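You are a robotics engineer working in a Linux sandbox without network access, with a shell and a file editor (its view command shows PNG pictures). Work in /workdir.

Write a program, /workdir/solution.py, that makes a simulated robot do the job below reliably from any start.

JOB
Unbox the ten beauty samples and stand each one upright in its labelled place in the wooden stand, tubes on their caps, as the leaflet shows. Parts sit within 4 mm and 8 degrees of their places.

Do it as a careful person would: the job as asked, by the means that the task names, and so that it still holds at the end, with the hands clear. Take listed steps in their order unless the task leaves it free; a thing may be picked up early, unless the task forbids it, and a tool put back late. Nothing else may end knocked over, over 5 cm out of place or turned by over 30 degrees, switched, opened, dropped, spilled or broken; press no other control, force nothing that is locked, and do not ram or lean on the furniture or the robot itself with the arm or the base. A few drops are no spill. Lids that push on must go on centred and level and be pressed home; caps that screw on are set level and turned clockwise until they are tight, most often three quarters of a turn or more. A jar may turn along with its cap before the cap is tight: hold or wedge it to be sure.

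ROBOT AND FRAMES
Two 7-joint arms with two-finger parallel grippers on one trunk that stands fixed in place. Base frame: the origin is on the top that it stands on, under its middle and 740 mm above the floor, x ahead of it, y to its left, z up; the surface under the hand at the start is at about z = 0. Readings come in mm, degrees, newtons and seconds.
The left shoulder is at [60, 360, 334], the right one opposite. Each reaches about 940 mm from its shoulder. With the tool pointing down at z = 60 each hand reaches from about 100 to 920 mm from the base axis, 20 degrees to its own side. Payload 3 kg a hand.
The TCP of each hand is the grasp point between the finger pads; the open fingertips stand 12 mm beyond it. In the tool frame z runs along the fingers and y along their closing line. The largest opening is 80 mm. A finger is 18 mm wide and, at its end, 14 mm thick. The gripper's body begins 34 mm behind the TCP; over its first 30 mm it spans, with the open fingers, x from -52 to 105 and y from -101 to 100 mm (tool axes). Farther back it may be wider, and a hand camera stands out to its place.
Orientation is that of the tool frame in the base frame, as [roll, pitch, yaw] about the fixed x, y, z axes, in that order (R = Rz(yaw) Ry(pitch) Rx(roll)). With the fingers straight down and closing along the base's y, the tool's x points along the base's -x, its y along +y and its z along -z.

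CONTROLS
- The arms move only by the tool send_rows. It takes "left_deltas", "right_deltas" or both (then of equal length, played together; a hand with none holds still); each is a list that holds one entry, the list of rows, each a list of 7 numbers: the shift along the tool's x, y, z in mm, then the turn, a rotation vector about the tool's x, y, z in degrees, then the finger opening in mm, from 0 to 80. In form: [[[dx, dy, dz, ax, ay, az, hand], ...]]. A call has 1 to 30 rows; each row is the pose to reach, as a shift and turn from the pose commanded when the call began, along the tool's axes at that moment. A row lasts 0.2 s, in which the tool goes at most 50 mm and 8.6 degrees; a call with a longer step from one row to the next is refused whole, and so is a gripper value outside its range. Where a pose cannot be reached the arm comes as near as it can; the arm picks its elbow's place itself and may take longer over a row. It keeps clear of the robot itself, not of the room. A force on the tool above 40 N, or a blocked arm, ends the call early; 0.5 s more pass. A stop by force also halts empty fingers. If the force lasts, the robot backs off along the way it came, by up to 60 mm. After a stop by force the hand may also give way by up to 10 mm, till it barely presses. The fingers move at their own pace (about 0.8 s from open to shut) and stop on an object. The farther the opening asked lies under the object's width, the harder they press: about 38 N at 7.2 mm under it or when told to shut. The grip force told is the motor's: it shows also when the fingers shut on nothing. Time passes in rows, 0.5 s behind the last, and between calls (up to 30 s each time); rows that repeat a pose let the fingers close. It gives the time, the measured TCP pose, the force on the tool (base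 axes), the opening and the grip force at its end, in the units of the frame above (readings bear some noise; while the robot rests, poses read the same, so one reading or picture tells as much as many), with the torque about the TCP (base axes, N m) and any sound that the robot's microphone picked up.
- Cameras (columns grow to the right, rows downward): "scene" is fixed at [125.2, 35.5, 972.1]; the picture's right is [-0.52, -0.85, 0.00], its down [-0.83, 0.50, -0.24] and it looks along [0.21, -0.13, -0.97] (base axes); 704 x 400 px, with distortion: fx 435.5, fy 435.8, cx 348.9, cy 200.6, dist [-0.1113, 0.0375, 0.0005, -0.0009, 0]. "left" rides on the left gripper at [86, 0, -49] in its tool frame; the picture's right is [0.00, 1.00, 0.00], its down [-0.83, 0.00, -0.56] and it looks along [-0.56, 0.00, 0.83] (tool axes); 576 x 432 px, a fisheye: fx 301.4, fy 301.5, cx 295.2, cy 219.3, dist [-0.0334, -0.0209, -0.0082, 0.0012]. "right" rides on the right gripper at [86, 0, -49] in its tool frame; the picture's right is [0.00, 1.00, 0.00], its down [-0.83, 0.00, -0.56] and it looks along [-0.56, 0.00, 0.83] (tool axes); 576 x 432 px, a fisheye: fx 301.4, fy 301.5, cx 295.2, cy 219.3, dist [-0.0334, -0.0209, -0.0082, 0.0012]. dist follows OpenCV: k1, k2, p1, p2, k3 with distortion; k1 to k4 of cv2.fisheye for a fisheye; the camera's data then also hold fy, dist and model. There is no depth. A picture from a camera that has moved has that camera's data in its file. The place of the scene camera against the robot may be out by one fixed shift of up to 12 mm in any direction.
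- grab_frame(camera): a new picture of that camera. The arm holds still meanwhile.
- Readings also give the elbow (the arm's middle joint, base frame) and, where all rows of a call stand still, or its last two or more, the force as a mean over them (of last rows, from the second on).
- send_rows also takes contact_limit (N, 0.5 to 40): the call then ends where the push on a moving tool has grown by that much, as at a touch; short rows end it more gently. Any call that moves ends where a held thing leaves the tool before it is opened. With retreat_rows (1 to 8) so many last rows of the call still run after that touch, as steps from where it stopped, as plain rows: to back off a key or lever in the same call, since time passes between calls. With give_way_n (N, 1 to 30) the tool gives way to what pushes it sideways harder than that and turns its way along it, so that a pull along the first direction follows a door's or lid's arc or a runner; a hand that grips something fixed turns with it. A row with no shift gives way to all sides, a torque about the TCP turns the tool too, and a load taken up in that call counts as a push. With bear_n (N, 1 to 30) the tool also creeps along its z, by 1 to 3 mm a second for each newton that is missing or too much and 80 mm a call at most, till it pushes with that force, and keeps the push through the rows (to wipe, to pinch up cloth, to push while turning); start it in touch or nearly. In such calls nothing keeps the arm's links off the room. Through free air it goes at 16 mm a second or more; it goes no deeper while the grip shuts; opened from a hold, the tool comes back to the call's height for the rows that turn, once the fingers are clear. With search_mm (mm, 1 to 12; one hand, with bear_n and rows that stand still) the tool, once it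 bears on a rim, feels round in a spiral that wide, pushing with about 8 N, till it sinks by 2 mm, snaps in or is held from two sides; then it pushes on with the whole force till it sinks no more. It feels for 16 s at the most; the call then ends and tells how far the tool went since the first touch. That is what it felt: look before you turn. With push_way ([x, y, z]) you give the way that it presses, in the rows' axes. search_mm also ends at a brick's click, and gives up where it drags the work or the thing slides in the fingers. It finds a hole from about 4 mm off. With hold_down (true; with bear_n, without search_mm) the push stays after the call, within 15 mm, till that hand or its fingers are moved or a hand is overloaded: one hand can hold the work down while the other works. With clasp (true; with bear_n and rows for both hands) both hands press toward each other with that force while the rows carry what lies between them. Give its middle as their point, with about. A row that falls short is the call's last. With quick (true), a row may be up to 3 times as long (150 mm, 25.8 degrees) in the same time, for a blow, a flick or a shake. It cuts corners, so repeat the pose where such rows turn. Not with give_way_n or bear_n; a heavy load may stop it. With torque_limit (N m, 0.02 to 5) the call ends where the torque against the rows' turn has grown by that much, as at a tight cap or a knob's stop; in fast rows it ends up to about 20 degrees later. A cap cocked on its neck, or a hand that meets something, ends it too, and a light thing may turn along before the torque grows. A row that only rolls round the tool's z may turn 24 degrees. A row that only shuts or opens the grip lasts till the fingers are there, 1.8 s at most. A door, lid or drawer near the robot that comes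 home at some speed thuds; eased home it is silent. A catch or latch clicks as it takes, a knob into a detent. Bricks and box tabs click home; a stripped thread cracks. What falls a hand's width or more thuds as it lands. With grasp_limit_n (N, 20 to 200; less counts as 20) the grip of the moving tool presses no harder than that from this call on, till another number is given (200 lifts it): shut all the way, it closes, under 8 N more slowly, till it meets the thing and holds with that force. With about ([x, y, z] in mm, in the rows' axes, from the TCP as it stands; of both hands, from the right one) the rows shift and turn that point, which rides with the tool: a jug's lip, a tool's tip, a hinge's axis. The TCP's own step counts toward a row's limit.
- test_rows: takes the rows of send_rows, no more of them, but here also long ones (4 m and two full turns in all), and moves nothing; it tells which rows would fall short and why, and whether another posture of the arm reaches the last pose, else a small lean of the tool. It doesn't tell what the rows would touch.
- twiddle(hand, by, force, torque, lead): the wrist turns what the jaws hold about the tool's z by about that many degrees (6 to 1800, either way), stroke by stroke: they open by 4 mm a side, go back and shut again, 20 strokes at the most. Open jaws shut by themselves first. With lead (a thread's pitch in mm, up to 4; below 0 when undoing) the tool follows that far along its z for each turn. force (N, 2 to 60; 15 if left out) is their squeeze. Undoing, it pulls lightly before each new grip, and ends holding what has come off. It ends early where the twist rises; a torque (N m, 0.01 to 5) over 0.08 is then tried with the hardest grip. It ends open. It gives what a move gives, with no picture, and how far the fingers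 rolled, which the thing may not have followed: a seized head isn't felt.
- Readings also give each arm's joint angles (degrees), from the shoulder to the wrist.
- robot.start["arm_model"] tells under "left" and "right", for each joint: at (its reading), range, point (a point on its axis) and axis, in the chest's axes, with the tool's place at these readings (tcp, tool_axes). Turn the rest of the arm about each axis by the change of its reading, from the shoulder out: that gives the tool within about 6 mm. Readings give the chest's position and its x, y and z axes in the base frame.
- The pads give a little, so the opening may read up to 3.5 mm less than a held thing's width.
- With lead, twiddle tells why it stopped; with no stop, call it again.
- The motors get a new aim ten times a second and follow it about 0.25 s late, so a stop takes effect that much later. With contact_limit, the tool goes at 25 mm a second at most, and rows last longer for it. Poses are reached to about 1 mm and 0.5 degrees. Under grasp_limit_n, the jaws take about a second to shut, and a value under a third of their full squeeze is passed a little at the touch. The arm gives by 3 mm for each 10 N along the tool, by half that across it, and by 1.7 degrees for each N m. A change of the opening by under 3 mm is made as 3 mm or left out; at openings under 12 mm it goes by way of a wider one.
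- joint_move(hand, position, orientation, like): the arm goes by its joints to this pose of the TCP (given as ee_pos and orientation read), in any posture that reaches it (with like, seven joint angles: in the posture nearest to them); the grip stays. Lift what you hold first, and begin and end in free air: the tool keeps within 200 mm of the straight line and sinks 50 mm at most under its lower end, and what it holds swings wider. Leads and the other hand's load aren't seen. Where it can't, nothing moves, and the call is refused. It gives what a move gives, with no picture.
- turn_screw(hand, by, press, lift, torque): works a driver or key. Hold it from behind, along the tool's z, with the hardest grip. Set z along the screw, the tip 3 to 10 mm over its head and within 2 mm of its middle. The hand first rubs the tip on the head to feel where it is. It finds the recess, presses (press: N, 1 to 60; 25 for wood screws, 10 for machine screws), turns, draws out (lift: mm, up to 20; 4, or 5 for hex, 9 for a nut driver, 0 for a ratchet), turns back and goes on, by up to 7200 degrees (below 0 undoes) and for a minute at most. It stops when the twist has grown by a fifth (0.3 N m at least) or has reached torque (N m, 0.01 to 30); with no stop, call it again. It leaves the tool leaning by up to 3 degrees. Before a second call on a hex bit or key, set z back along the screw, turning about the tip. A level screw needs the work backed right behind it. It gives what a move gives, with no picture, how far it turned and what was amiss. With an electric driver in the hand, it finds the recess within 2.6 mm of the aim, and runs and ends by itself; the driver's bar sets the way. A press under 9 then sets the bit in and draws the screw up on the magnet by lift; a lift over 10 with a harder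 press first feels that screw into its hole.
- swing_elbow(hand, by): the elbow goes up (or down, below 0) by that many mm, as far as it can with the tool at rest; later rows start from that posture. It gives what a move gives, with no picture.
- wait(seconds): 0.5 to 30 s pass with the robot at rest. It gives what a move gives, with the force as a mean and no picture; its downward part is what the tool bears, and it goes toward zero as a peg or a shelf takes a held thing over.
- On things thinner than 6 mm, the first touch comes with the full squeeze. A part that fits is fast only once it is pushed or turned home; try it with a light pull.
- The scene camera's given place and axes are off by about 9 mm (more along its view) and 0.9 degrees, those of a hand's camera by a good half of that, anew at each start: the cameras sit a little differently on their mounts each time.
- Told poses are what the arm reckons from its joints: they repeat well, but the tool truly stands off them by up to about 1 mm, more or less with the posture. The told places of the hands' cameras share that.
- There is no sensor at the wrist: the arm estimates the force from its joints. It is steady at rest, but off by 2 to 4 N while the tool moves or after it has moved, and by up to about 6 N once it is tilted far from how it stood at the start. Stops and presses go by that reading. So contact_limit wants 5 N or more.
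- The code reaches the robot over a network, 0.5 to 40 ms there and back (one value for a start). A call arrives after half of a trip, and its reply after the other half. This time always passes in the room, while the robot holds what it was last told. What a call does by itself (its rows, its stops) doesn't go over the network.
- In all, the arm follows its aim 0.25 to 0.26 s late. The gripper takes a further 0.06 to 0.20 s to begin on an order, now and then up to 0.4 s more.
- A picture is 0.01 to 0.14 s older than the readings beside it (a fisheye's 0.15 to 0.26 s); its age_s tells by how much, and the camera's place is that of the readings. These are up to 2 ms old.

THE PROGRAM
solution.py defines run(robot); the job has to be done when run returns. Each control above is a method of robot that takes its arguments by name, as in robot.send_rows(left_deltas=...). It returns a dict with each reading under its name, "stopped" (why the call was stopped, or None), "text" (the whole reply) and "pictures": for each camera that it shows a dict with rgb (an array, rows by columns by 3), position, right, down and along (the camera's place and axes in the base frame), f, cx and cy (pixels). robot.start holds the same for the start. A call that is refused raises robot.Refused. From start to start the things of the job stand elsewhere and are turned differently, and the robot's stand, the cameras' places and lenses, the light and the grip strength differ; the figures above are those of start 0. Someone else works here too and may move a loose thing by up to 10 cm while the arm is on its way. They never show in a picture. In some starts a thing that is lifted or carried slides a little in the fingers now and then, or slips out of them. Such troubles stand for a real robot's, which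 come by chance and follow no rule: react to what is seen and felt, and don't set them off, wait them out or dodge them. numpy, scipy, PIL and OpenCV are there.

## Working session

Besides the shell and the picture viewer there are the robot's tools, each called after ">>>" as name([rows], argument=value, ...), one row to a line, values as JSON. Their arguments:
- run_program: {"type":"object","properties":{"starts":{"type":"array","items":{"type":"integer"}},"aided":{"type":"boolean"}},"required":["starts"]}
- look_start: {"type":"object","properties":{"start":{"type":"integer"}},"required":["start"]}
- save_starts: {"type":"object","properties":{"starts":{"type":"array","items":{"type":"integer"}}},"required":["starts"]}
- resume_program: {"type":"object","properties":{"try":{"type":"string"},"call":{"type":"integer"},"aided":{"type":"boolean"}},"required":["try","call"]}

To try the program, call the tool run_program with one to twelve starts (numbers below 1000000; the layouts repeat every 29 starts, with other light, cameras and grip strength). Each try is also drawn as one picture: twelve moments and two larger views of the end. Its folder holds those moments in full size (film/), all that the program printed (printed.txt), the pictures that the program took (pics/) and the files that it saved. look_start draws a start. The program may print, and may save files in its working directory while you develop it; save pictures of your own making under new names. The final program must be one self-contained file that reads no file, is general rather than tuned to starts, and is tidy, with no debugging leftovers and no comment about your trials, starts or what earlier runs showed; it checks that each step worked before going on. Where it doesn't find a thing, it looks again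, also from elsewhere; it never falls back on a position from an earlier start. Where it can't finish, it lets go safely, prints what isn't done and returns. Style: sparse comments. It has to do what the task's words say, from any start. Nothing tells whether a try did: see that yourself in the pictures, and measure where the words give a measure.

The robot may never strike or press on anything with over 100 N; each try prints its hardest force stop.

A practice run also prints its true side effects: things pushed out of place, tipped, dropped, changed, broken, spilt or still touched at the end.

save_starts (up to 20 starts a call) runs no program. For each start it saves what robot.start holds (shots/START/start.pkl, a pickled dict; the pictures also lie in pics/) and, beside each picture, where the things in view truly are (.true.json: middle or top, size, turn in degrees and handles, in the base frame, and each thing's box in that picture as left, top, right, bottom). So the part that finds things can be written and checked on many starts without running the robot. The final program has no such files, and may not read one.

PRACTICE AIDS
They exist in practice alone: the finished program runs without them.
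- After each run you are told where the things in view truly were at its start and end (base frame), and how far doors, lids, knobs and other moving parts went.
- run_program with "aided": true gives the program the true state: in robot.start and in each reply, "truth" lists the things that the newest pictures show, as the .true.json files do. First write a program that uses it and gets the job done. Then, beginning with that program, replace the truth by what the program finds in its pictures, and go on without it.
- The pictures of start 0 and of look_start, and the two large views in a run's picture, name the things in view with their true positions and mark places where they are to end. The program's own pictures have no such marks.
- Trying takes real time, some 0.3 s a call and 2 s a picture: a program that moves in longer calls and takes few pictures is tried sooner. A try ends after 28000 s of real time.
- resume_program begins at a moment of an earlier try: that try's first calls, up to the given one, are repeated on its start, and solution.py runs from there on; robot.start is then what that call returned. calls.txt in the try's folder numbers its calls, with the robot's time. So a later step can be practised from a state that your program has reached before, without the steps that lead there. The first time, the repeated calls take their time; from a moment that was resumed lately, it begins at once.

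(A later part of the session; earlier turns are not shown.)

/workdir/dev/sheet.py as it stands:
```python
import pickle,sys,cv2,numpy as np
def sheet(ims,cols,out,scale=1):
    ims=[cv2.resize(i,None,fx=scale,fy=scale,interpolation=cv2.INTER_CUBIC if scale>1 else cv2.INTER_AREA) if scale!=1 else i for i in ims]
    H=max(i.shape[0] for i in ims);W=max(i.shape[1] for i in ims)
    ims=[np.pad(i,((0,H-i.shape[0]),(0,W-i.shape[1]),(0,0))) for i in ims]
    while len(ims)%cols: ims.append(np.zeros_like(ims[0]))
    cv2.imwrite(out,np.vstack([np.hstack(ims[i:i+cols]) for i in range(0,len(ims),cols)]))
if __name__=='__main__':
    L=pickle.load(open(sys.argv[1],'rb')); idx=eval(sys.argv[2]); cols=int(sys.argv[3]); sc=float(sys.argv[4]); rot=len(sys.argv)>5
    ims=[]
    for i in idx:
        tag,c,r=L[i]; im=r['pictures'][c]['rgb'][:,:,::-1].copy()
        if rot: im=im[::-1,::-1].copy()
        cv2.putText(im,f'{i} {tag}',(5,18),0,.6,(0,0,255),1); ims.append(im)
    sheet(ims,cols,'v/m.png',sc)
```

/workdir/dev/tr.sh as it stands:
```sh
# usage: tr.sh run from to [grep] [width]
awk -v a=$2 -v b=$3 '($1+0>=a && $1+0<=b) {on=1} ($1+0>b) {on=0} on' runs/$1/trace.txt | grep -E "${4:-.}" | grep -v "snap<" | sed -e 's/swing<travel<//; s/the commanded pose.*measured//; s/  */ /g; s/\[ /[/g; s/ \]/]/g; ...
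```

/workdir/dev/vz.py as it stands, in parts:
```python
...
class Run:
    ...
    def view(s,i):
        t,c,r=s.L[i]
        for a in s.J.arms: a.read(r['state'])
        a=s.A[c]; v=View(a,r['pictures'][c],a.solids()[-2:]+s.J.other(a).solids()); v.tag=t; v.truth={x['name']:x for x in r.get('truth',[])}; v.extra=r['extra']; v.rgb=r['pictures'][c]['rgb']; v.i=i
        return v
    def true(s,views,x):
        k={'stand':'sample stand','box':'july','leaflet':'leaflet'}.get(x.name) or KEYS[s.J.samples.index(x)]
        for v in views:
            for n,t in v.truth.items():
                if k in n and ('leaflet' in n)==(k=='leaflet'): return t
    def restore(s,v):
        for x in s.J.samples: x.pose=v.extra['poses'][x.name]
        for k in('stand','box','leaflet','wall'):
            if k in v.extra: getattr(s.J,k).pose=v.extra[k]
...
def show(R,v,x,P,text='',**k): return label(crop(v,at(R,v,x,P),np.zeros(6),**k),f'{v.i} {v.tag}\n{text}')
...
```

>>> run_program(starts=[258,260,261,262,263,264,265,266,267], aided=true)

```text
start 258: the program ran to its end; ended at 923 s after 536 calls; force stops 0; side effects: none; picture: runs/025_start258/film.png
truly, at the start (base frame, mm): large taming cream sachet middle [396.0, 310.0, 54.0], turned -90.0 degrees; small taming cream sachet middle [396.0, 130.0, 44.0], turned -90.0 degrees; dry shampoo can middle [394.0, 217.0, 57.0], turned -90.0 degrees; mint mask tube middle [245.0, 315.0, 33.0], turned -90.0 degrees; mini hand cream tube middle [244.0, 137.0, 32.0], turned -90.0 degrees; square polish bottle middle [334.0, 125.0, 38.0], turned -90.0 degrees; scent vial middle [336.0, 325.0, 36.0], turned -90.0 degrees; square lipstick middle [334.0, 190.0, 39.0], turned -90.0 degrees; lip balm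 pot middle [334.0, 260.0, 23.0], turned -90.0 degrees; serum carton middle [243.0, 225.0, 34.0], turned -90.0 degrees; sample stand leaflet middle [557.0, 60.0, 133.0], turned -92.0 degrees; open july box middle [306.0, 225.0, 17.0], turned -90.0 degrees; sample stand middle [306.0, -120.0, 23.0], turned -90.0 degrees
truly, at the end (base frame, mm): large taming cream sachet middle [350.0, -21.0, 76.0], turned -90.0 degrees; small taming cream sachet middle [352.0, -107.0, 66.0], turned -90.0 degrees; dry shampoo can middle [352.0, -179.0, 79.0], turned -91.0 degrees; mint mask tube middle [352.0, -239.0, 74.0], turned -90.0 degrees; mini hand cream tube middle [276.0, 3.0, 51.0], turned -90.0 degrees; square polish bottle middle [276.0, -49.0, 42.0], turned -89.0 degrees; scent vial middle [276.0, -96.0, 40.0], turned -93.0 degrees; square lipstick middle [276.0, -139.0, 43.0], turned -91.0 degrees; lip balm pot middle [276.0, -187.0, 27.0], turned 64.0 degrees; serum carton middle [276.0, -243.0, 46.0], turned -90.0 degrees
[260] INJ drop at lift nail polish 101
[261] 261 _rise2<take<_bring2  {'heard': 'thud'}
[263] the nail polish left the fingers
[337] INJ drop at lift lipstick 131
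[338] 338 _rise2<take<_bring2  {'heard': 'thud'}
[340] the lipstick left the fingers
[398] INJ drop at lift lip balm 99
[401] the lip balm left the fingers
[416] the lip balm lies the other way round
[463] INJ drop at lift serum carton 106
[464] 464 _rise2<take<_bring2  {'heard': 'thud'}
[466] the serum carton left the fingers
[532] All ten samples stand in their places.
[532] real 988 cpu 200 pics 105 t 923.5 refused 4 MB 445

start 260: the program ran to its end; ended at 1057 s after 609 calls; force stops 0; side effects: none; picture: runs/025_start260/film.png
truly, at the start (base frame, mm): large taming cream sachet middle [396.0, 310.0, 54.0], turned -90.0 degrees; small taming cream sachet middle [396.0, 130.0, 44.0], turned -90.0 degrees; dry shampoo can middle [394.0, 217.0, 57.0], turned -90.0 degrees; mint mask tube middle [245.0, 315.0, 33.0], turned -90.0 degrees; mini hand cream tube middle [244.0, 137.0, 32.0], turned -90.0 degrees; square polish bottle middle [277.0, 59.0, 34.0], turned -85.0 degrees; scent vial middle [336.0, 325.0, 36.0], turned -90.0 degrees; square lipstick middle [354.0, 64.0, 35.0], turned 42.0 degrees; lip balm pot middle [334.0, 260.0, 23.0], turned -90.0 degrees; serum carton middle [244.0, 225.0, 34.0], turned -90.0 degrees; sample stand leaflet middle [573.0, 95.0, 133.0], turned -92.0 degrees; open july box middle [306.0, 225.0, 17.0], turned -90.0 degrees
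truly, at the end (base frame, mm): large taming cream sachet middle [351.0, -21.0, 76.0], turned -90.0 degrees; small taming cream sachet middle [351.0, -107.0, 66.0], turned -90.0 degrees; dry shampoo can middle [353.0, -178.0, 79.0], turned -87.0 degrees; mint mask tube middle [352.0, -238.0, 74.0], turned -90.0 degrees; mini hand cream tube middle [276.0, 3.0, 51.0], turned -89.0 degrees; square polish bottle middle [276.0, -50.0, 42.0], turned -90.0 degrees; scent vial middle [277.0, -96.0, 40.0], turned -89.0 degrees; square lipstick middle [276.0, -138.0, 43.0], turned 89.0 degrees; lip balm pot middle [276.0, -187.0, 27.0], turned -89.0 degrees; serum carton middle [276.0, -243.0, 46.0], turned -90.0 degrees
[157] INJ drop at lift shampoo can 137
[160] the shampoo can left the fingers
[216] INJ drop at lift mask tube 84
[217] 217 _rise2<take<_bring2  {'heard': 'thud'}
[219] the mask tube left the fingers
[362] INJ drop at lift nail polish 94
[365] the nail polish left the fingers
[499] INJ drop at lift serum carton 108
[502] the serum carton left the fingers
[526] the serum carton has been moved
[604] All ten samples stand in their places.
[604] real 1053 cpu 226 pics 119 t 1057.3 refused 5 MB 518

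start 261: the program ran to its end; ended at 1031 s after 565 calls; force stops 0; side effects: none; picture: runs/025_start261/film.png
truly, at the start (base frame, mm): large taming cream sachet middle [446.0, 160.0, 54.0], turned -90.0 degrees; small taming cream sachet middle [446.0, -20.0, 44.0], turned -90.0 degrees; dry shampoo can middle [444.0, 67.0, 57.0], turned -90.0 degrees; mint mask tube middle [295.0, 165.0, 33.0], turned -90.0 degrees; mini hand cream tube middle [294.0, -13.0, 32.0], turned -90.0 degrees; square polish bottle middle [384.0, -25.0, 38.0], turned -90.0 degrees; scent vial middle [386.0, 175.0, 36.0], turned -90.0 degrees; square lipstick middle [335.0, -90.0, 35.0], turned -166.0 degrees; lip balm pot middle [384.0, 110.0, 23.0], turned -90.0 degrees; serum carton middle [293.0, 75.0, 34.0], turned -90.0 degrees; sample stand leaflet middle [610.0, -89.0, 133.0], turned -89.0 degrees; open july box middle [356.0, 75.0, 17.0], turned -90.0 degrees; sample stand middle [356.0, -270.0, 23.0], turned -90.0 degrees
truly, at the end (base frame, mm): large taming cream sachet middle [400.0, -172.0, 76.0], turned -90.0 degrees; small taming cream sachet middle [401.0, -257.0, 66.0], turned -90.0 degrees; dry shampoo can middle [402.0, -327.0, 79.0], turned -90.0 degrees; mint mask tube middle [402.0, -388.0, 74.0], turned 90.0 degrees; mini hand cream tube middle [326.0, -147.0, 51.0], turned -90.0 degrees; square polish bottle middle [326.0, -199.0, 42.0], turned -90.0 degrees; scent vial middle [326.0, -246.0, 40.0], turned -88.0 degrees; square lipstick middle [326.0, -288.0, 43.0], turned -90.0 degrees; lip balm pot middle [326.0, -337.0, 27.0], turned -93.0 degrees; serum carton middle [326.0, -392.0, 46.0], turned -90.0 degrees
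[168] INJ drop at lift mask tube 97
[169] 169 _rise2<take<_bring2  {'heard': 'thud'}
[171] the mask tube left the fingers
[190] 190 rise<_rise2<take<_bring2 row 8 (right hand): the held thing left the tool; the comma 
[190] the mask tube left the fingers
[285] INJ drop at lift nail polish 95
[288] the nail polish left the fingers
[389] INJ drop at lift lip balm 96
[390] 390 _rise2<take<_bring2  {'heard': 'thud'}
[392] the lip balm left the fingers
[474] 474 close_on<take<_bring2 row 8 (right hand): CONTACT; the commanded pose now lies on 
[474] the fingers met something above the serum carton
[503] INJ drop at lift serum carton 139
[504] 504 _rise2<take<_bring2  {'heard': 'thud'}
[506] the serum carton left the fingers
[565] All ten samples stand in their places.
[565] real 1104 cpu 256 pics 119 t 1031.3 refused 0 MB 521

start 262: the program ran to its end; ended at 1253 s after 725 calls; force stops 0; side effects: none; picture: runs/025_start262/film.png
truly, at the start (base frame, mm): large taming cream sachet middle [396.0, 210.0, 54.0], turned -90.0 degrees; small taming cream sachet middle [396.0, 30.0, 44.0], turned -90.0 degrees; dry shampoo can middle [394.0, 117.0, 57.0], turned -90.0 degrees; mint mask tube middle [245.0, 215.0, 33.0], turned -90.0 degrees; mini hand cream tube middle [244.0, 37.0, 32.0], turned -90.0 degrees; square polish bottle middle [334.0, 25.0, 38.0], turned -90.0 degrees; scent vial middle [336.0, 225.0, 36.0], turned -90.0 degrees; square lipstick middle [272.0, -40.0, 35.0], turned -21.0 degrees; lip balm pot middle [334.0, 160.0, 23.0], turned -90.0 degrees; serum carton middle [243.0, 125.0, 34.0], turned -90.0 degrees; sample stand leaflet middle [560.0, -70.0, 133.0], turned -88.0 degrees; sample stand middle [306.0,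 -220.0, 23.0], turned -90.0 degrees; open july box middle [306.0, 125.0, 17.0], turned -90.0 degrees
truly, at the end (base frame, mm): large taming cream sachet middle [350.0, -122.0, 76.0], turned -90.0 degrees; small taming cream sachet middle [350.0, -208.0, 66.0], turned -91.0 degrees; dry shampoo can middle [353.0, -279.0, 79.0], turned -91.0 degrees; mint mask tube middle [352.0, -338.0, 74.0], turned -90.0 degrees; mini hand cream tube middle [275.0, -97.0, 51.0], turned -90.0 degrees; square polish bottle middle [276.0, -149.0, 42.0], turned -91.0 degrees; scent vial middle [276.0, -197.0, 40.0], turned -93.0 degrees; square lipstick middle [276.0, -238.0, 43.0], turned 0.0 degrees; lip balm pot middle [276.0, -288.0, 27.0], turned -91.0 degrees; serum carton middle [276.0, -342.0, 46.0], turned -90.0 degrees
[124] the small sachet has slid in the fingers
[247] the small sachet has slid in the fingers
[315] INJ drop at lift shampoo can 133
[316] 316 _rise2<take<_bring2  {'heard': 'thud'}
[318] the shampoo can left the fingers
[467] INJ drop at lift nail polish 131
[470] the nail polish left the fingers
[510] INJ drop at lift scent vial 96
[513] the scent vial left the fingers
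[590] INJ drop at lift lip balm 137
[591] 591 _rise2<take<_bring2  {'heard': 'thud'}
[593] the lip balm left the fingers
[722] All ten samples stand in their places.
[722] real 1248 cpu 280 pics 156 t 1252.8 refused 3 MB 497

start 263: the program ran to its end; ended at 904 s after 531 calls; force stops 0; side effects: none; picture: runs/025_start263/film.png
truly, at the start (base frame, mm): large taming cream sachet middle [446.0, 210.0, 54.0], turned -90.0 degrees; small taming cream sachet middle [446.0, 30.0, 44.0], turned -90.0 degrees; dry shampoo can middle [444.0, 117.0, 57.0], turned -90.0 degrees; mint mask tube middle [295.0, 215.0, 33.0], turned -90.0 degrees; mini hand cream tube middle [294.0, 37.0, 32.0], turned -90.0 degrees; square polish bottle middle [384.0, 25.0, 38.0], turned -90.0 degrees; scent vial middle [386.0, 225.0, 36.0], turned -90.0 degrees; square lipstick middle [384.0, 90.0, 39.0], turned -90.0 degrees; lip balm pot middle [384.0, 160.0, 23.0], turned -90.0 degrees; serum carton middle [293.0, 125.0, 34.0], turned -90.0 degrees; sample stand leaflet middle [612.0, -66.0, 133.0], turned -90.0 degrees; open july box middle [356.0, 125.0, 17.0], turned -90.0 degrees; sample stand middle [356.0, -220.0, 23.0], turned -90.0 degrees
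truly, at the end (base frame, mm): large taming cream sachet middle [400.0, -121.0, 76.0], turned -90.0 degrees; small taming cream sachet middle [400.0, -208.0, 66.0], turned -90.0 degrees; dry shampoo can middle [402.0, -279.0, 79.0], turned 115.0 degrees; mint mask tube middle [402.0, -338.0, 74.0], turned -90.0 degrees; mini hand cream tube middle [325.0, -97.0, 51.0], turned -89.0 degrees; square polish bottle middle [326.0, -149.0, 42.0], turned -91.0 degrees; scent vial middle [325.0, -197.0, 40.0], turned -52.0 degrees; square lipstick middle [325.0, -238.0, 43.0], turned -90.0 degrees; lip balm pot middle [326.0, -288.0, 27.0], turned -89.0 degrees; serum carton middle [326.0, -342.0, 46.0], turned -90.0 degrees
[133] INJ drop at lift shampoo can 128
[134] 134 _rise2<take<_bring2  {'heard': 'thud'}
[136] the shampoo can left the fingers
[203] INJ drop at lift mask tube 94
[204] 204 _rise2<take<_bring2  {'heard': 'thud'}
[206] the mask tube left the fingers
[274] INJ drop at lift hand cream 119
[275] 275 _rise2<take<_bring2  {'heard': 'thud'}
[277] the hand cream left the fingers
[364] INJ drop at lift scent vial 120
[365] 365 _rise2<take<_bring2  {'heard': 'thud'}
[367] the scent vial left the fingers
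[531] All ten samples stand in their places.
[531] real 993 cpu 193 pics 111 t 903.9 refused 0 MB 375

start 264: the program ran to its end; ended at 856 s after 500 calls; force stops 0; side effects: none; picture: runs/025_start264/film.png
truly, at the start (base frame, mm): large taming cream sachet middle [446.0, 160.0, 54.0], turned -90.0 degrees; small taming cream sachet middle [446.0, -20.0, 44.0], turned -90.0 degrees; dry shampoo can middle [444.0, 67.0, 57.0], turned -90.0 degrees; mint mask tube middle [295.0, 165.0, 33.0], turned -90.0 degrees; mini hand cream tube middle [294.0, -13.0, 32.0], turned -90.0 degrees; square polish bottle middle [384.0, -25.0, 38.0], turned -90.0 degrees; scent vial middle [386.0, 175.0, 36.0], turned -90.0 degrees; square lipstick middle [384.0, 40.0, 39.0], turned -90.0 degrees; lip balm pot middle [384.0, 110.0, 23.0], turned -90.0 degrees; serum carton middle [293.0, 75.0, 34.0], turned -90.0 degrees; sample stand leaflet middle [600.0, -97.0, 133.0], turned -90.0 degrees; open july box middle [356.0, 75.0, 17.0], turned -90.0 degrees; sample stand middle [356.0, -270.0, 23.0], turned -90.0 degrees
truly, at the end (base frame, mm): large taming cream sachet middle [400.0, -172.0, 76.0], turned -90.0 degrees; small taming cream sachet middle [401.0, -257.0, 66.0], turned -90.0 degrees; dry shampoo can middle [403.0, -327.0, 79.0], turned -83.0 degrees; mint mask tube middle [402.0, -388.0, 74.0], turned -90.0 degrees; mini hand cream tube middle [326.0, -147.0, 51.0], turned -89.0 degrees; square polish bottle middle [326.0, -199.0, 42.0], turned -90.0 degrees; scent vial middle [326.0, -246.0, 40.0], turned -90.0 degrees; square lipstick middle [326.0, -288.0, 43.0], turned -88.0 degrees; lip balm pot middle [327.0,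 -337.0, 27.0], turned -97.0 degrees; serum carton middle [326.0, -392.0, 46.0], turned -90.0 degrees
[135] INJ drop at lift shampoo can 136
[138] the shampoo can left the fingers
[267] INJ drop at lift nail polish 102
[270] the nail polish left the fingers
[351] INJ drop at lift lipstick 101
[354] the lipstick left the fingers
[415] INJ drop at lift lip balm 118
[416] 416 _rise2<take<_bring2  {'heard': 'thud'}
[418] the lip balm left the fingers
[500] All ten samples stand in their places.
[500] real 955 cpu 188 pics 105 t 856.4 refused 0 MB 471

start 265: the program ran to its end; ended at 822 s after 486 calls; force stops 0; side effects: none; picture: runs/025_start265/film.png
truly, at the start (base frame, mm): large taming cream sachet middle [446.0, 260.0, 54.0], turned -90.0 degrees; small taming cream sachet middle [446.0, 80.0, 44.0], turned -90.0 degrees; dry shampoo can middle [444.0, 167.0, 57.0], turned -90.0 degrees; mint mask tube middle [295.0, 265.0, 33.0], turned -90.0 degrees; mini hand cream tube middle [294.0, 87.0, 32.0], turned -90.0 degrees; square polish bottle middle [384.0, 75.0, 38.0], turned -90.0 degrees; scent vial middle [386.0, 275.0, 36.0], turned -90.0 degrees; square lipstick middle [384.0, 140.0, 39.0], turned -90.0 degrees; lip balm pot middle [384.0, 210.0, 23.0], turned -90.0 degrees; serum carton middle [293.0, 175.0, 34.0], turned -90.0 degrees; sample stand leaflet middle [607.0, -18.0, 133.0], turned -93.0 degrees; sample stand middle [356.0, -170.0, 23.0], turned -90.0 degrees; open july box middle [356.0, 175.0, 17.0], turned -90.0 degrees
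truly, at the end (base frame, mm): large taming cream sachet middle [400.0, -71.0, 76.0], turned -90.0 degrees; small taming cream sachet middle [400.0, -159.0, 66.0], turned -90.0 degrees; dry shampoo can middle [403.0, -228.0, 79.0], turned -103.0 degrees; mint mask tube middle [402.0, -288.0, 74.0], turned -90.0 degrees; mini hand cream tube middle [325.0, -47.0, 51.0], turned -90.0 degrees; square polish bottle middle [326.0, -99.0, 42.0], turned -90.0 degrees; scent vial middle [326.0, -146.0, 40.0], turned -91.0 degrees; square lipstick middle [326.0, -188.0, 43.0], turned -89.0 degrees; lip balm pot middle [326.0, -237.0, 27.0], turned -88.0 degrees; serum carton middle [326.0, -292.0, 46.0], turned -90.0 degrees
[128] INJ drop at lift shampoo can 135
[129] 129 _rise2<take<_bring2  {'heard': 'thud'}
[131] the shampoo can left the fingers
[195] INJ drop at lift mask tube 88
[196] 196 _rise2<take<_bring2  {'heard': 'thud'}
[198] the mask tube left the fingers
[314] INJ drop at lift scent vial 133
[317] the scent vial left the fingers
[421] INJ drop at lift serum carton 109
[422] 422 _rise2<take<_bring2  {'heard': 'thud'}
[424] the serum carton left the fingers
[486] All ten samples stand in their places.
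[486] real 938 cpu 184 pics 106 t 822.0 refused 0 MB 397

start 266: the program ran to its end; ended at 1489 s after 762 calls; force stops 0; side effects: none; picture: runs/025_start266/film.png
truly, at the start (base frame, mm): large taming cream sachet middle [396.0, 210.0, 54.0], turned -90.0 degrees; small taming cream sachet middle [396.0, 30.0, 44.0], turned -90.0 degrees; dry shampoo can middle [394.0, 117.0, 57.0], turned -90.0 degrees; mint mask tube middle [245.0, 215.0, 33.0], turned -90.0 degrees; mini hand cream tube middle [244.0, 37.0, 32.0], turned -90.0 degrees; square polish bottle middle [334.0, 25.0, 38.0], turned -90.0 degrees; scent vial middle [336.0, 225.0, 36.0], turned -90.0 degrees; square lipstick middle [279.0, -40.0, 35.0], turned 73.0 degrees; lip balm pot middle [334.0, 160.0, 23.0], turned -90.0 degrees; serum carton middle [243.0, 125.0, 34.0], turned -90.0 degrees; sample stand leaflet middle [562.0, -83.0, 133.0], turned -92.0 degrees; sample stand middle [306.0, -220.0, 23.0], turned -90.0 degrees; open july box middle [306.0, 125.0, 17.0], turned -90.0 degrees
truly, at the end (base frame, mm): large taming cream sachet middle [350.0, -123.0, 76.0], turned -90.0 degrees; small taming cream sachet middle [351.0, -208.0, 66.0], turned -90.0 degrees; dry shampoo can middle [475.0, 118.0, 18.0], turned 176.0 degrees; mint mask tube middle [352.0, -338.0, 74.0], turned -89.0 degrees; mini hand cream tube middle [276.0, -98.0, 51.0], turned -88.0 degrees; square polish bottle middle [276.0, -149.0, 42.0], turned -91.0 degrees; scent vial middle [276.0, -196.0, 40.0], turned -99.0 degrees; square lipstick middle [337.0, -33.0, 10.0], turned -111.0 degrees; lip balm pot middle [276.0, -287.0, 27.0], turned -88.0 degrees; serum carton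 middle [276.0, -343.0, 46.0], turned -90.0 degrees
[139] INJ drop at lift shampoo can 103
[142] the shampoo can left the fingers
[175] 175 drag<_bring2 row 9 (right hand): CONTACT; the commanded pose now lies on 
[209] 209 drag<_bring2 row 8 (right hand): CONTACT; the commanded pose now lies on 
[259] the shampoo can is nowhere to be seen
[308] the shampoo can is nowhere to be seen
[420] INJ drop at lift scent vial 88
[423] the scent vial left the fingers
[472] INJ drop at lift lipstick 128
[473] 473 _rise2<take<_bring2  {'heard': 'thud'}
[475] the lipstick left the fingers
[499] no way to get at the lipstick
[512] no way to get at the lipstick
[525] no way to get at the lipstick
[537] no way to get at the lipstick
[589] INJ drop at lift serum carton 128
[590] 590 _rise2<take<_bring2  {'heard': 'thud'}
[592] the serum carton left the fingers
[641] no way to get at the lipstick
[652] no way to get at the lipstick
[665] no way to get at the lipstick
[677] no way to get at the lipstick
[699] no way to get at the lipstick
[711] no way to get at the lipstick
[723] no way to get at the lipstick
[735] no way to get at the lipstick
[762] Not in their places: shampoo can, lipstick.
[762] real 1365 cpu 364 pics 161 t 1488.8 refused 0 MB 393

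start 267: the program ran to its end; ended at 925 s after 552 calls; force stops 0; side effects: none; picture: runs/025_start267/film.png
truly, at the start (base frame, mm): large taming cream sachet middle [396.0, 210.0, 54.0], turned -90.0 degrees; small taming cream sachet middle [396.0, 30.0, 44.0], turned -90.0 degrees; dry shampoo can middle [394.0, 117.0, 57.0], turned -90.0 degrees; mint mask tube middle [245.0, 215.0, 33.0], turned -90.0 degrees; mini hand cream tube middle [244.0, 37.0, 32.0], turned -90.0 degrees; square polish bottle middle [334.0, 25.0, 38.0], turned -90.0 degrees; scent vial middle [336.0, 225.0, 36.0], turned -90.0 degrees; square lipstick middle [334.0, 90.0, 39.0], turned -90.0 degrees; lip balm pot middle [334.0, 160.0, 23.0], turned -90.0 degrees; serum carton middle [243.0, 125.0, 34.0], turned -90.0 degrees; sample stand leaflet middle [568.0, -55.0, 133.0], turned -91.0 degrees; sample stand middle [306.0, -220.0, 23.0], turned -90.0 degrees; open july box middle [306.0, 125.0, 17.0], turned -90.0 degrees
truly, at the end (base frame, mm): large taming cream sachet middle [350.0, -121.0, 76.0], turned -90.0 degrees; small taming cream sachet middle [350.0, -208.0, 66.0], turned -90.0 degrees; dry shampoo can middle [352.0, -279.0, 79.0], turned 34.0 degrees; mint mask tube middle [352.0, -338.0, 74.0], turned -90.0 degrees; mini hand cream tube middle [276.0, -97.0, 51.0], turned -89.0 degrees; square polish bottle middle [275.0, -149.0, 42.0], turned -89.0 degrees; scent vial middle [276.0, -196.0, 40.0], turned -90.0 degrees; square lipstick middle [275.0, -238.0, 43.0], turned -90.0 degrees; lip balm pot middle [277.0, -287.0, 27.0], turned -89.0 degrees; serum carton middle [276.0, -342.0, 46.0], turned -90.0 degrees
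[129] INJ drop at lift shampoo can 89
[130] 130 _rise2<take<_bring2  {'heard': 'thud'}
[132] the shampoo can left the fingers
[341] INJ drop at lift lipstick 134
[344] the lipstick left the fingers
[386] INJ drop at lift lip balm 99
[387] 387 _rise2<take<_bring2  {'heard': 'thud'}
[389] the lip balm left the fingers
[422] the box seems to have been moved
[494] INJ drop at lift serum carton 95
[495] 495 _rise2<take<_bring2  {'heard': 'thud'}
[497] the serum carton left the fingers
[552] All ten samples stand in their places.
[552] real 1014 cpu 206 pics 120 t 924.9 refused 0 MB 456
```

```bash
cd /workdir; cat dev/hp.py; ls runs/025_start262 runs/025_start262/film; grep -n "PIC" runs/025_start262/trace.txt | tail -8
```

```text
# hp.py run k from to : pictures w/ believed pose after each
from vz import *
name,k,a,b=sys.argv[1],int(sys.argv[2]),int(sys.argv[3]),int(sys.argv[4]); R=Run(name); x=R.J.samples[k]; ims=[]
for i,(t,c,r) in enumerate(R.L):
    if a<=r['call']<=b:
        v=R.view(i); R.restore(v); P=x.pose if x.pose is not None else v.extra['last'][x.name]; T=R.true([v],x)
        print(i,t[:30],T and (T['centre'],T['yaw'],T['tilt']),x.middle(P),yaw(P).round(),tilt_of(P).round(),v.opening)
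        ims.append(show(R,v,x,P,H=330,W=380,gain=1.1))
ims=ims[:8]; ims+=[ims[0]*0]*(-len(ims)%4)
cv2.imwrite('v/a.png',np.vstack([np.hstack(ims[i:i+4]) for i in range(0,len(ims),4)]))
runs/025_start262:
calls.pkl
calls.txt
film
film.png
log.pkl
pics
printed.txt
solution.py
trace.txt

runs/025_start262/film:
00_0s.png
01_44s.png
02_112s.png
03_161s.png
04_229s.png
05_327s.png
06_405s.png
07_564s.png
08_779s.png
09_961s.png
10_1124s.png
11_1253s.png
1383:680 PIC 148 r snap<take<_bring2
1390:684 PIC 149 l snap<hand_over<_bring2
1401:693 PIC 150 l snap<align<put<_bring2
1406:696 PIC 151 l snap<align<put<_bring2
1415:702 PIC 152 l snap<put<_bring2
1426:711 PIC 153 l snap<look<check_all
1429:714 PIC 154 l snap<look<check_all
1432:717 PIC 155 l snap<look<check_all
```

View /workdir/runs/025_start266/film.png

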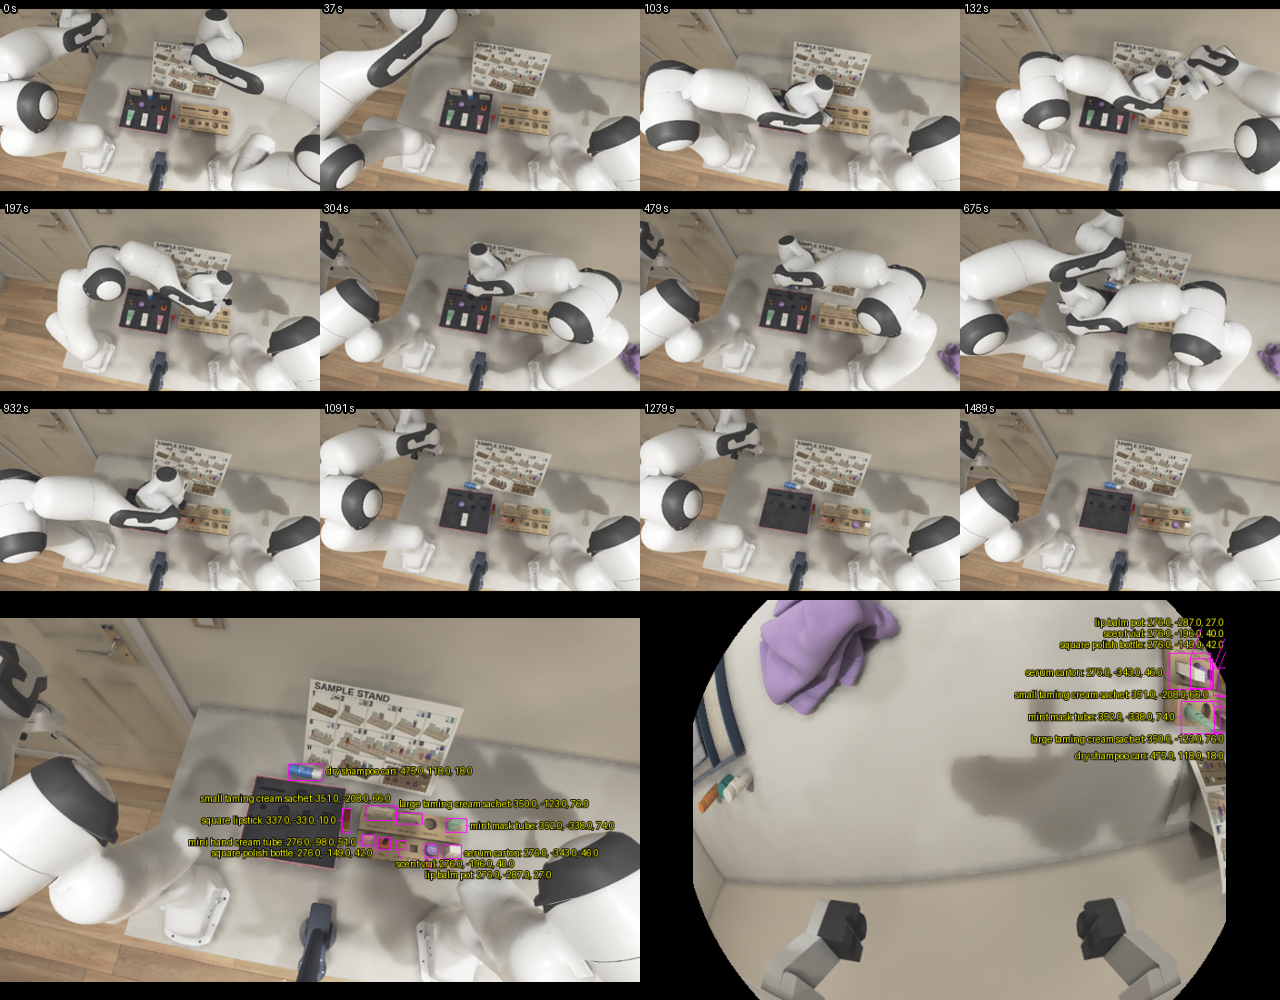

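```bash
cd /workdir; cat > dev/t43.py <<'E'
from vz import *
ims=[]
for name,k in (('025_start262',7),('025_start260',7),('025_start260',5),('025_start263',5)):
    R=Run(name); x=R.J.samples[k]; row=[]
    for i,(t,c,r) in enumerate(R.L):
        ex=r['extra']
        if any(h[0]==x.name for h in ex['holds'].values()) or 'check_all' in t:
            v=R.view(i); R.restore(v); T=R.true([v],x)
            if x.pose is None: continue
            row.append(show(R,v,x,x.pose,H=250,W=200,gain=1.1,over=False,text=str(T and T['yaw'])))
    row=(row[:4]+row[-3:]+[row[0]*0]*7)[:7]; ims.append(np.hstack(row))
cv2.imwrite('v/a.png',np.vstack(ims))
E
dev/py dev/t43.py; sh dev/tr.sh 025_start266 142 260 "==|!!!|fit id<|drag" 170 | head -70
```

```text
!!! the shampoo can left the fingers
 == plan_take shampoo can -> None 60.4s
 == plan_drag shampoo can -> right [450.2 123.4 45.] [0. -35. 0.] 0.4s
169 t347.9 join l _travel<arrange<drag<_bring2 p[312.1 721.1 365.1]  op80.1 
170 t351.0 join r _travel<arrange<drag<_bring2 p[529.6 -350.6 348.]  op80.1 
171 t354.2 join r _travel<arrange<drag<_bring2 p[450.1 122.7 213.9]  op80.1 
174 t363.0 send r go<drag<_bring2 p[450.3 122.9 57.1]  op0.0 
175 t365.2 send r drag<_bring2 p[450.5 122.9 46.9]  op0.0  9 (right hand): CONTACT; the commanded pose now lies on the row's line, as far along as the tool got 
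!!! 175 drag<_bring2 row 9 (right hand): CONTACT; the commanded pose now lies on 
176 t368.2 send r drag<_bring2 p[451.1 89. 45.1]  op0.0 
177 t371.1 send r rise<_rise2<drag<_bring2 p[451.2 88.8 176.3]  op0.0 
 == plan_take shampoo can -> None 38.2s
 == plan_drag shampoo can -> right [458.1 89.8 44.5] [-9.1 33.8 0.] 0.4s
202 t453.7 join l _travel<arrange<drag<_bring2 p[495.9 459.7 264.6]  op80.1 
203 t455.6 join l _travel<arrange<drag<_bring2 p[312.5 720.4 364.6]  op80.1 
204 t457.9 join r _travel<arrange<drag<_bring2 p[508. -521.8 436.5]  op79.7 
205 t460.9 join r _travel<arrange<drag<_bring2 p[457.7 89.9 213.5]  op79.7 
208 t469.7 send r go<drag<_bring2 p[457.9 90.3 56.3]  op0.0 
209 t471.8 send r drag<_bring2 p[458.5 90.3 47.]  op0.0  8 (right hand): CONTACT; the commanded pose now lies on the row's line, as far along as the tool got 
!!! 209 drag<_bring2 row 8 (right hand): CONTACT; the commanded pose now lies on 
210 t474.8 send r drag<_bring2 p[449.2 123.4 37.6]  op0.0 
211 t477.1 send r rise<_rise2<drag<_bring2 p[449. 123.9 179.7]  op0.0 
!!! the shampoo can is nowhere to be seen
```

View /workdir/v/a.png

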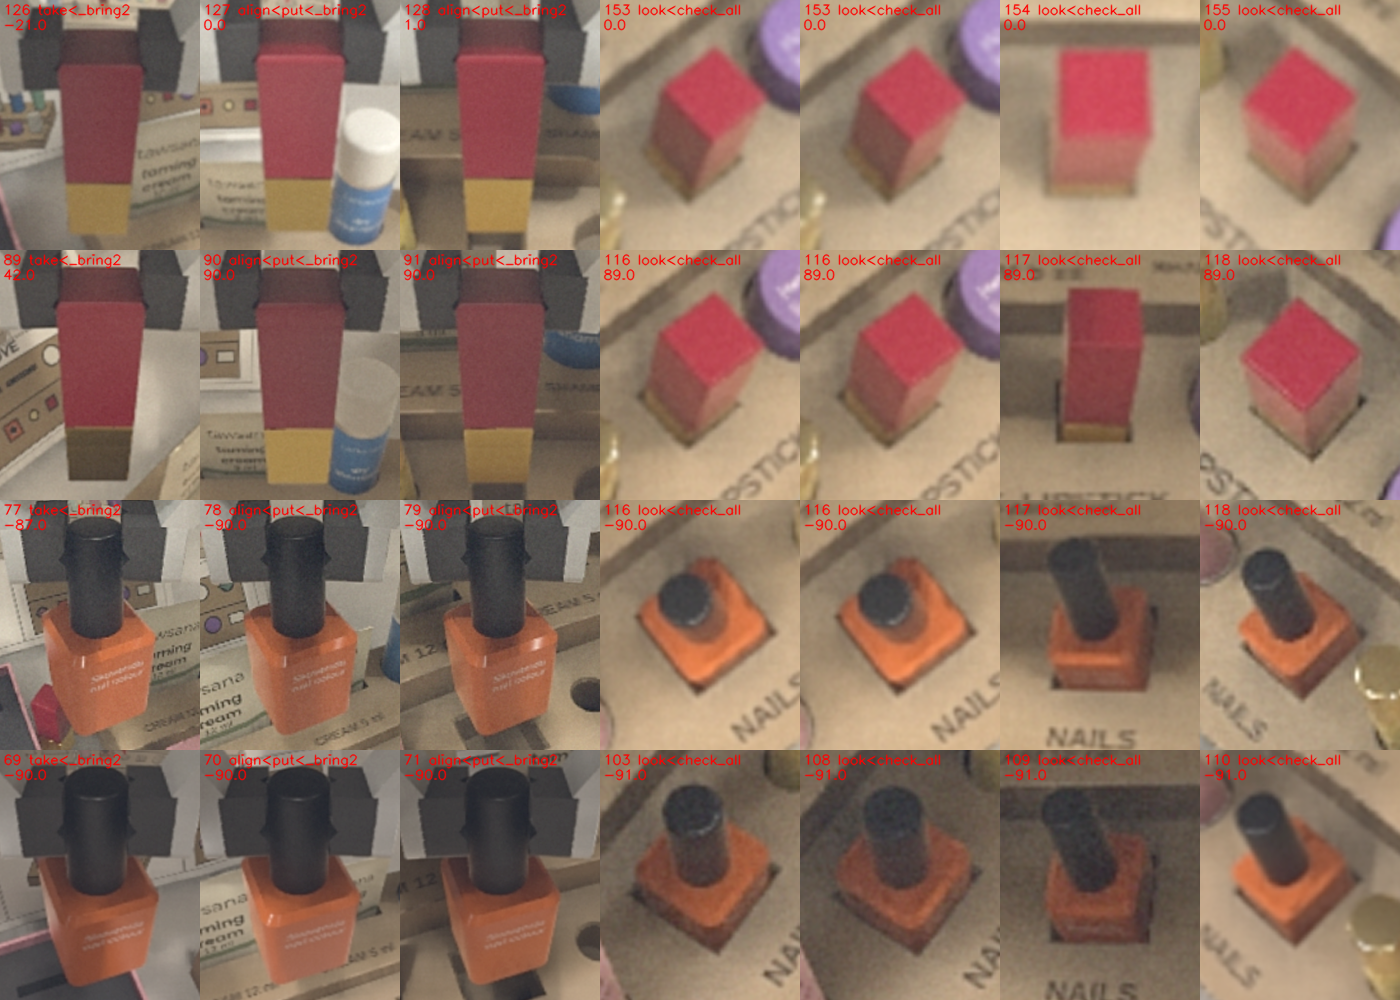

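```bash
cd /workdir; sh dev/tr.sh 025_start266 142 168 "fit|PIC" 150 | awk '{ if ($0 ~ /e0\.[7-9]|e1\./) print }' | head -20; echo; sh dev/tr.sh 025_start266 211 260 "fit|PIC" 150 | awk '{ if ($0 ~ /e0\.[7-9]|e1\./) print }' | head -30; dev/py dev/hp.py 025_start266 2 205 235
```

```text
 fit search<id<examine shampoo can v2 e0.92 c0.84 s0.30 n262 at[455.4 123.1 13.7] err[2.4 0.1 -3.3] tilt93/90
 fit search<id<examine shampoo can v2 e0.71 c0.76 s0.34 n277 at[455.4 151.6 16.4] err[2.4 28.6 -0.6] tilt87/90
 fit search<id<examine shampoo can v2 e0.74 c0.70 s0.26 n351 at[459.5 123.5 16.8] err[6.5 0.5 -0.2] tilt86/90
 fit search<id<examine shampoo can v2 e0.72 c0.72 s0.26 n347 at[459.2 123.5 17.8] err[6.2 0.5 0.8] tilt83/90
 fit search<id<examine shampoo can v2 e0.75 c0.62 s0.25 n316 at[463.8 130.7 0.6] err[10.8 7.7 -16.4] tilt133/90
 fit search<id<examine shampoo can v2 e0.95 c0.77 s0.32 n265 at[455.2 123.2 13.8] err[2.2 0.2 -3.2] tilt90/90
 fit search<id<examine shampoo can v2 e0.92 c0.76 s0.31 n265 at[455.3 123.2 13.8] err[2.3 0.2 -3.2] tilt93/90
 fit search<id<examine shampoo can v2 e0.92 c0.78 s0.32 n263 at[455.2 123.2 13.9] err[2.2 0.2 -3.1] tilt93/90
 fit id<examine<find shampoo can v2 e0.93 c0.79 s0.30 n265 at[454.3 123.2 15.3] err[1.3 0.2 -1.7] tilt91/90
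 fit search<id<examine shampoo can v2 e0.84 c0.81 s0.31 n323 at[454.6 122.2 12.6] err[1.6 -0.8 -4.4] tilt92/90
 fit search<id<examine shampoo can v2 e0.84 c0.80 s0.31 n323 at[454.6 122.3 12.6] err[1.6 -0.7 -4.4] tilt92/90
 fit search<id<examine shampoo can v2 e0.84 c0.81 s0.31 n322 at[454.3 122.3 12.5] err[1.3 -0.7 -4.5] tilt92/90
 fit search<id<examine shampoo can v2 e0.76 c0.82 s0.36 n348 at[455.6 117.3 10.] err[2.6 -5.7 -7.] tilt73/90
 fit search<id<examine shampoo can v2 e0.75 c0.70 s0.27 n394 at[458. 125.5 5.5] err[5. 2.5 -11.5] tilt131/90
 fit search<id<examine shampoo can v2 e0.85 c0.78 s0.32 n320 at[454.6 122.2 12.6] err[1.6 -0.8 -4.4] tilt92/90
 fit search<id<examine shampoo can v2 e0.85 c0.69 s0.34 n322 at[453.7 123.1 14.3] err[0.7 0.1 -2.7] tilt87/90
 fit search<id<examine shampoo can v2 e0.71 c0.58 s0.20 n513 at[465. 135.5 -8.1] err[12. 12.5 -25.1] tilt116/90
 fit id<examine<examine shampoo can v2 e0.82 c0.84 s0.31 n320 at[452.5 120.6 16.6] err[-0.5 -2.4 -0.4] tilt89/90
 fit search<id<examine shampoo can v4 e0.78 c0.71 s0.25 n730 at[453.4 123.4 15.4] err[0.4 0.4 -1.6] tilt88/90
 fit search<id<examine shampoo can v4 e0.79 c0.71 s0.25 n731 at[453.4 123.4 15.4] err[0.4 0.4 -1.6] tilt88/90

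 fit search<id<examine shampoo can v2 e0.85 c0.77 s0.30 n514 at[477.1 117.3 11.9] err[2.1 -0.7 -6.1] tilt92/90
 fit search<id<examine shampoo can v2 e0.85 c0.78 s0.31 n514 at[477.3 117.4 11.9] err[2.3 -0.6 -6.1] tilt92/90
 fit search<id<examine shampoo can v2 e0.85 c0.77 s0.31 n516 at[477.5 117.3 12.] err[2.5 -0.7 -6.] tilt92/90
 fit search<id<examine shampoo can v2 e0.70 c0.78 s0.24 n512 at[479. 147. 12.4] err[4. 29. -5.6] tilt93/90
 fit search<id<examine shampoo can v2 e0.86 c0.73 s0.31 n515 at[477.4 117.2 11.8] err[2.4 -0.8 -6.2] tilt92/90
 fit search<id<examine shampoo can v4 e0.77 c0.78 s0.30 n1020 at[476.5 118.3 14.7] err[1.5 0.3 -3.3] tilt88/90
 fit search<id<examine shampoo can v4 e0.78 c0.72 s0.30 n1026 at[476.2 118.3 14.9] err[1.2 0.3 -3.1] tilt88/90
 fit search<id<examine shampoo can v4 e0.78 c0.73 s0.30 n1027 at[476.2 118.3 15.] err[1.2 0.3 -3.] tilt88/90
 fit search<id<examine shampoo can v4 e0.72 c0.78 s0.34 n1020 at[476.9 115.2 12.9] err[1.9 -2.8 -5.1] tilt80/90
 fit search<id<examine shampoo can v4 e0.79 c0.75 s0.30 n1027 at[476.3 116.4 14.9] err[1.3 -1.6 -3.1] tilt91/90
 fit search<id<examine shampoo can v4 e0.83 c0.76 s0.29 n1020 at[476.3 118.3 15.1] err[1.3 0.3 -2.9] tilt88/90
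 fit search<id<clues shampoo can v4 e0.82 c0.74 s0.30 n621 at[476.5 117.8 16.4] err[1.5 -0.2 -1.6] tilt89/90
 fit search<id<clues shampoo can v4 e0.83 c0.76 s0.30 n614 at[476.4 117.9 16.1] err[1.4 -0.1 -1.9] tilt89/90
 fit search<id<clues shampoo can v4 e0.78 c0.76 s0.28 n638 at[478.6 145.9 16.] err[3.6 27.9 -2.] tilt122/90
 fit search<id<clues shampoo can v4 e0.83 c0.75 s0.30 n623 at[476.5 117.9 16.2] err[1.5 -0.1 -1.8] tilt89/90
 fit search<id<clues shampoo can v4 e0.83 c0.73 s0.29 n620 at[476.4 118. 15.9] err[1.4 0. -2.1] tilt89/90
 fit search<id<clues shampoo can v6 e0.77 c0.81 s0.27 n657 at[476.8 117.8 15.6] err[1.8 -0.2 -2.4] tilt90/90
 fit search<id<clues shampoo can v6 e0.77 c0.78 s0.27 n657 at[476.7 117.9 15.7] err[1.7 -0.1 -2.3] tilt90/90
 fit search<id<clues shampoo can v6 e0.76 c0.76 s0.27 n650 at[476.7 117.9 15.7] err[1.7 -0.1 -2.3] tilt90/90
 fit search<id<clues shampoo can v6 e0.70 c0.74 s0.28 n669 at[478.4 145.6 16.2] err[3.4 27.6 -1.8] tilt88/90
45 drag<_bring2 ([461.0, 89.0, 17.0], 178.0, 90) [461.25  89.77  15.18] 78.0 88.0 0.0
46 look<around<examine<find<_brin ([475.0, 118.0, 18.0], 176.0, 90) [454.9  113.43  15.18] 78.0 88.0 80.1
47 look<around<examine<find<_brin ([475.0, 118.0, 18.0], 176.0, 90) [454.9  113.43  15.18] 78.0 88.0 80.1
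48 look<examine<find<_bring2 ([475.0, 118.0, 18.0], 176.0, 90) [454.9  113.43  15.18] 78.0 88.0 80.1
49 look<examine<find<_bring2 ([475.0, 118.0, 18.0], 176.0, 90) [454.9  113.43  15.18] 78.0 88.0 80.1
50 look<overview<clues<find<_brin ([475.0, 118.0, 18.0], 176.0, 90) [454.9  113.43  15.18] 78.0 88.0 80.1
51 look<overview<clues<find<_brin ([475.0, 118.0, 18.0], 176.0, 90) [454.9  113.43  15.18] 78.0 88.0 80.1
```

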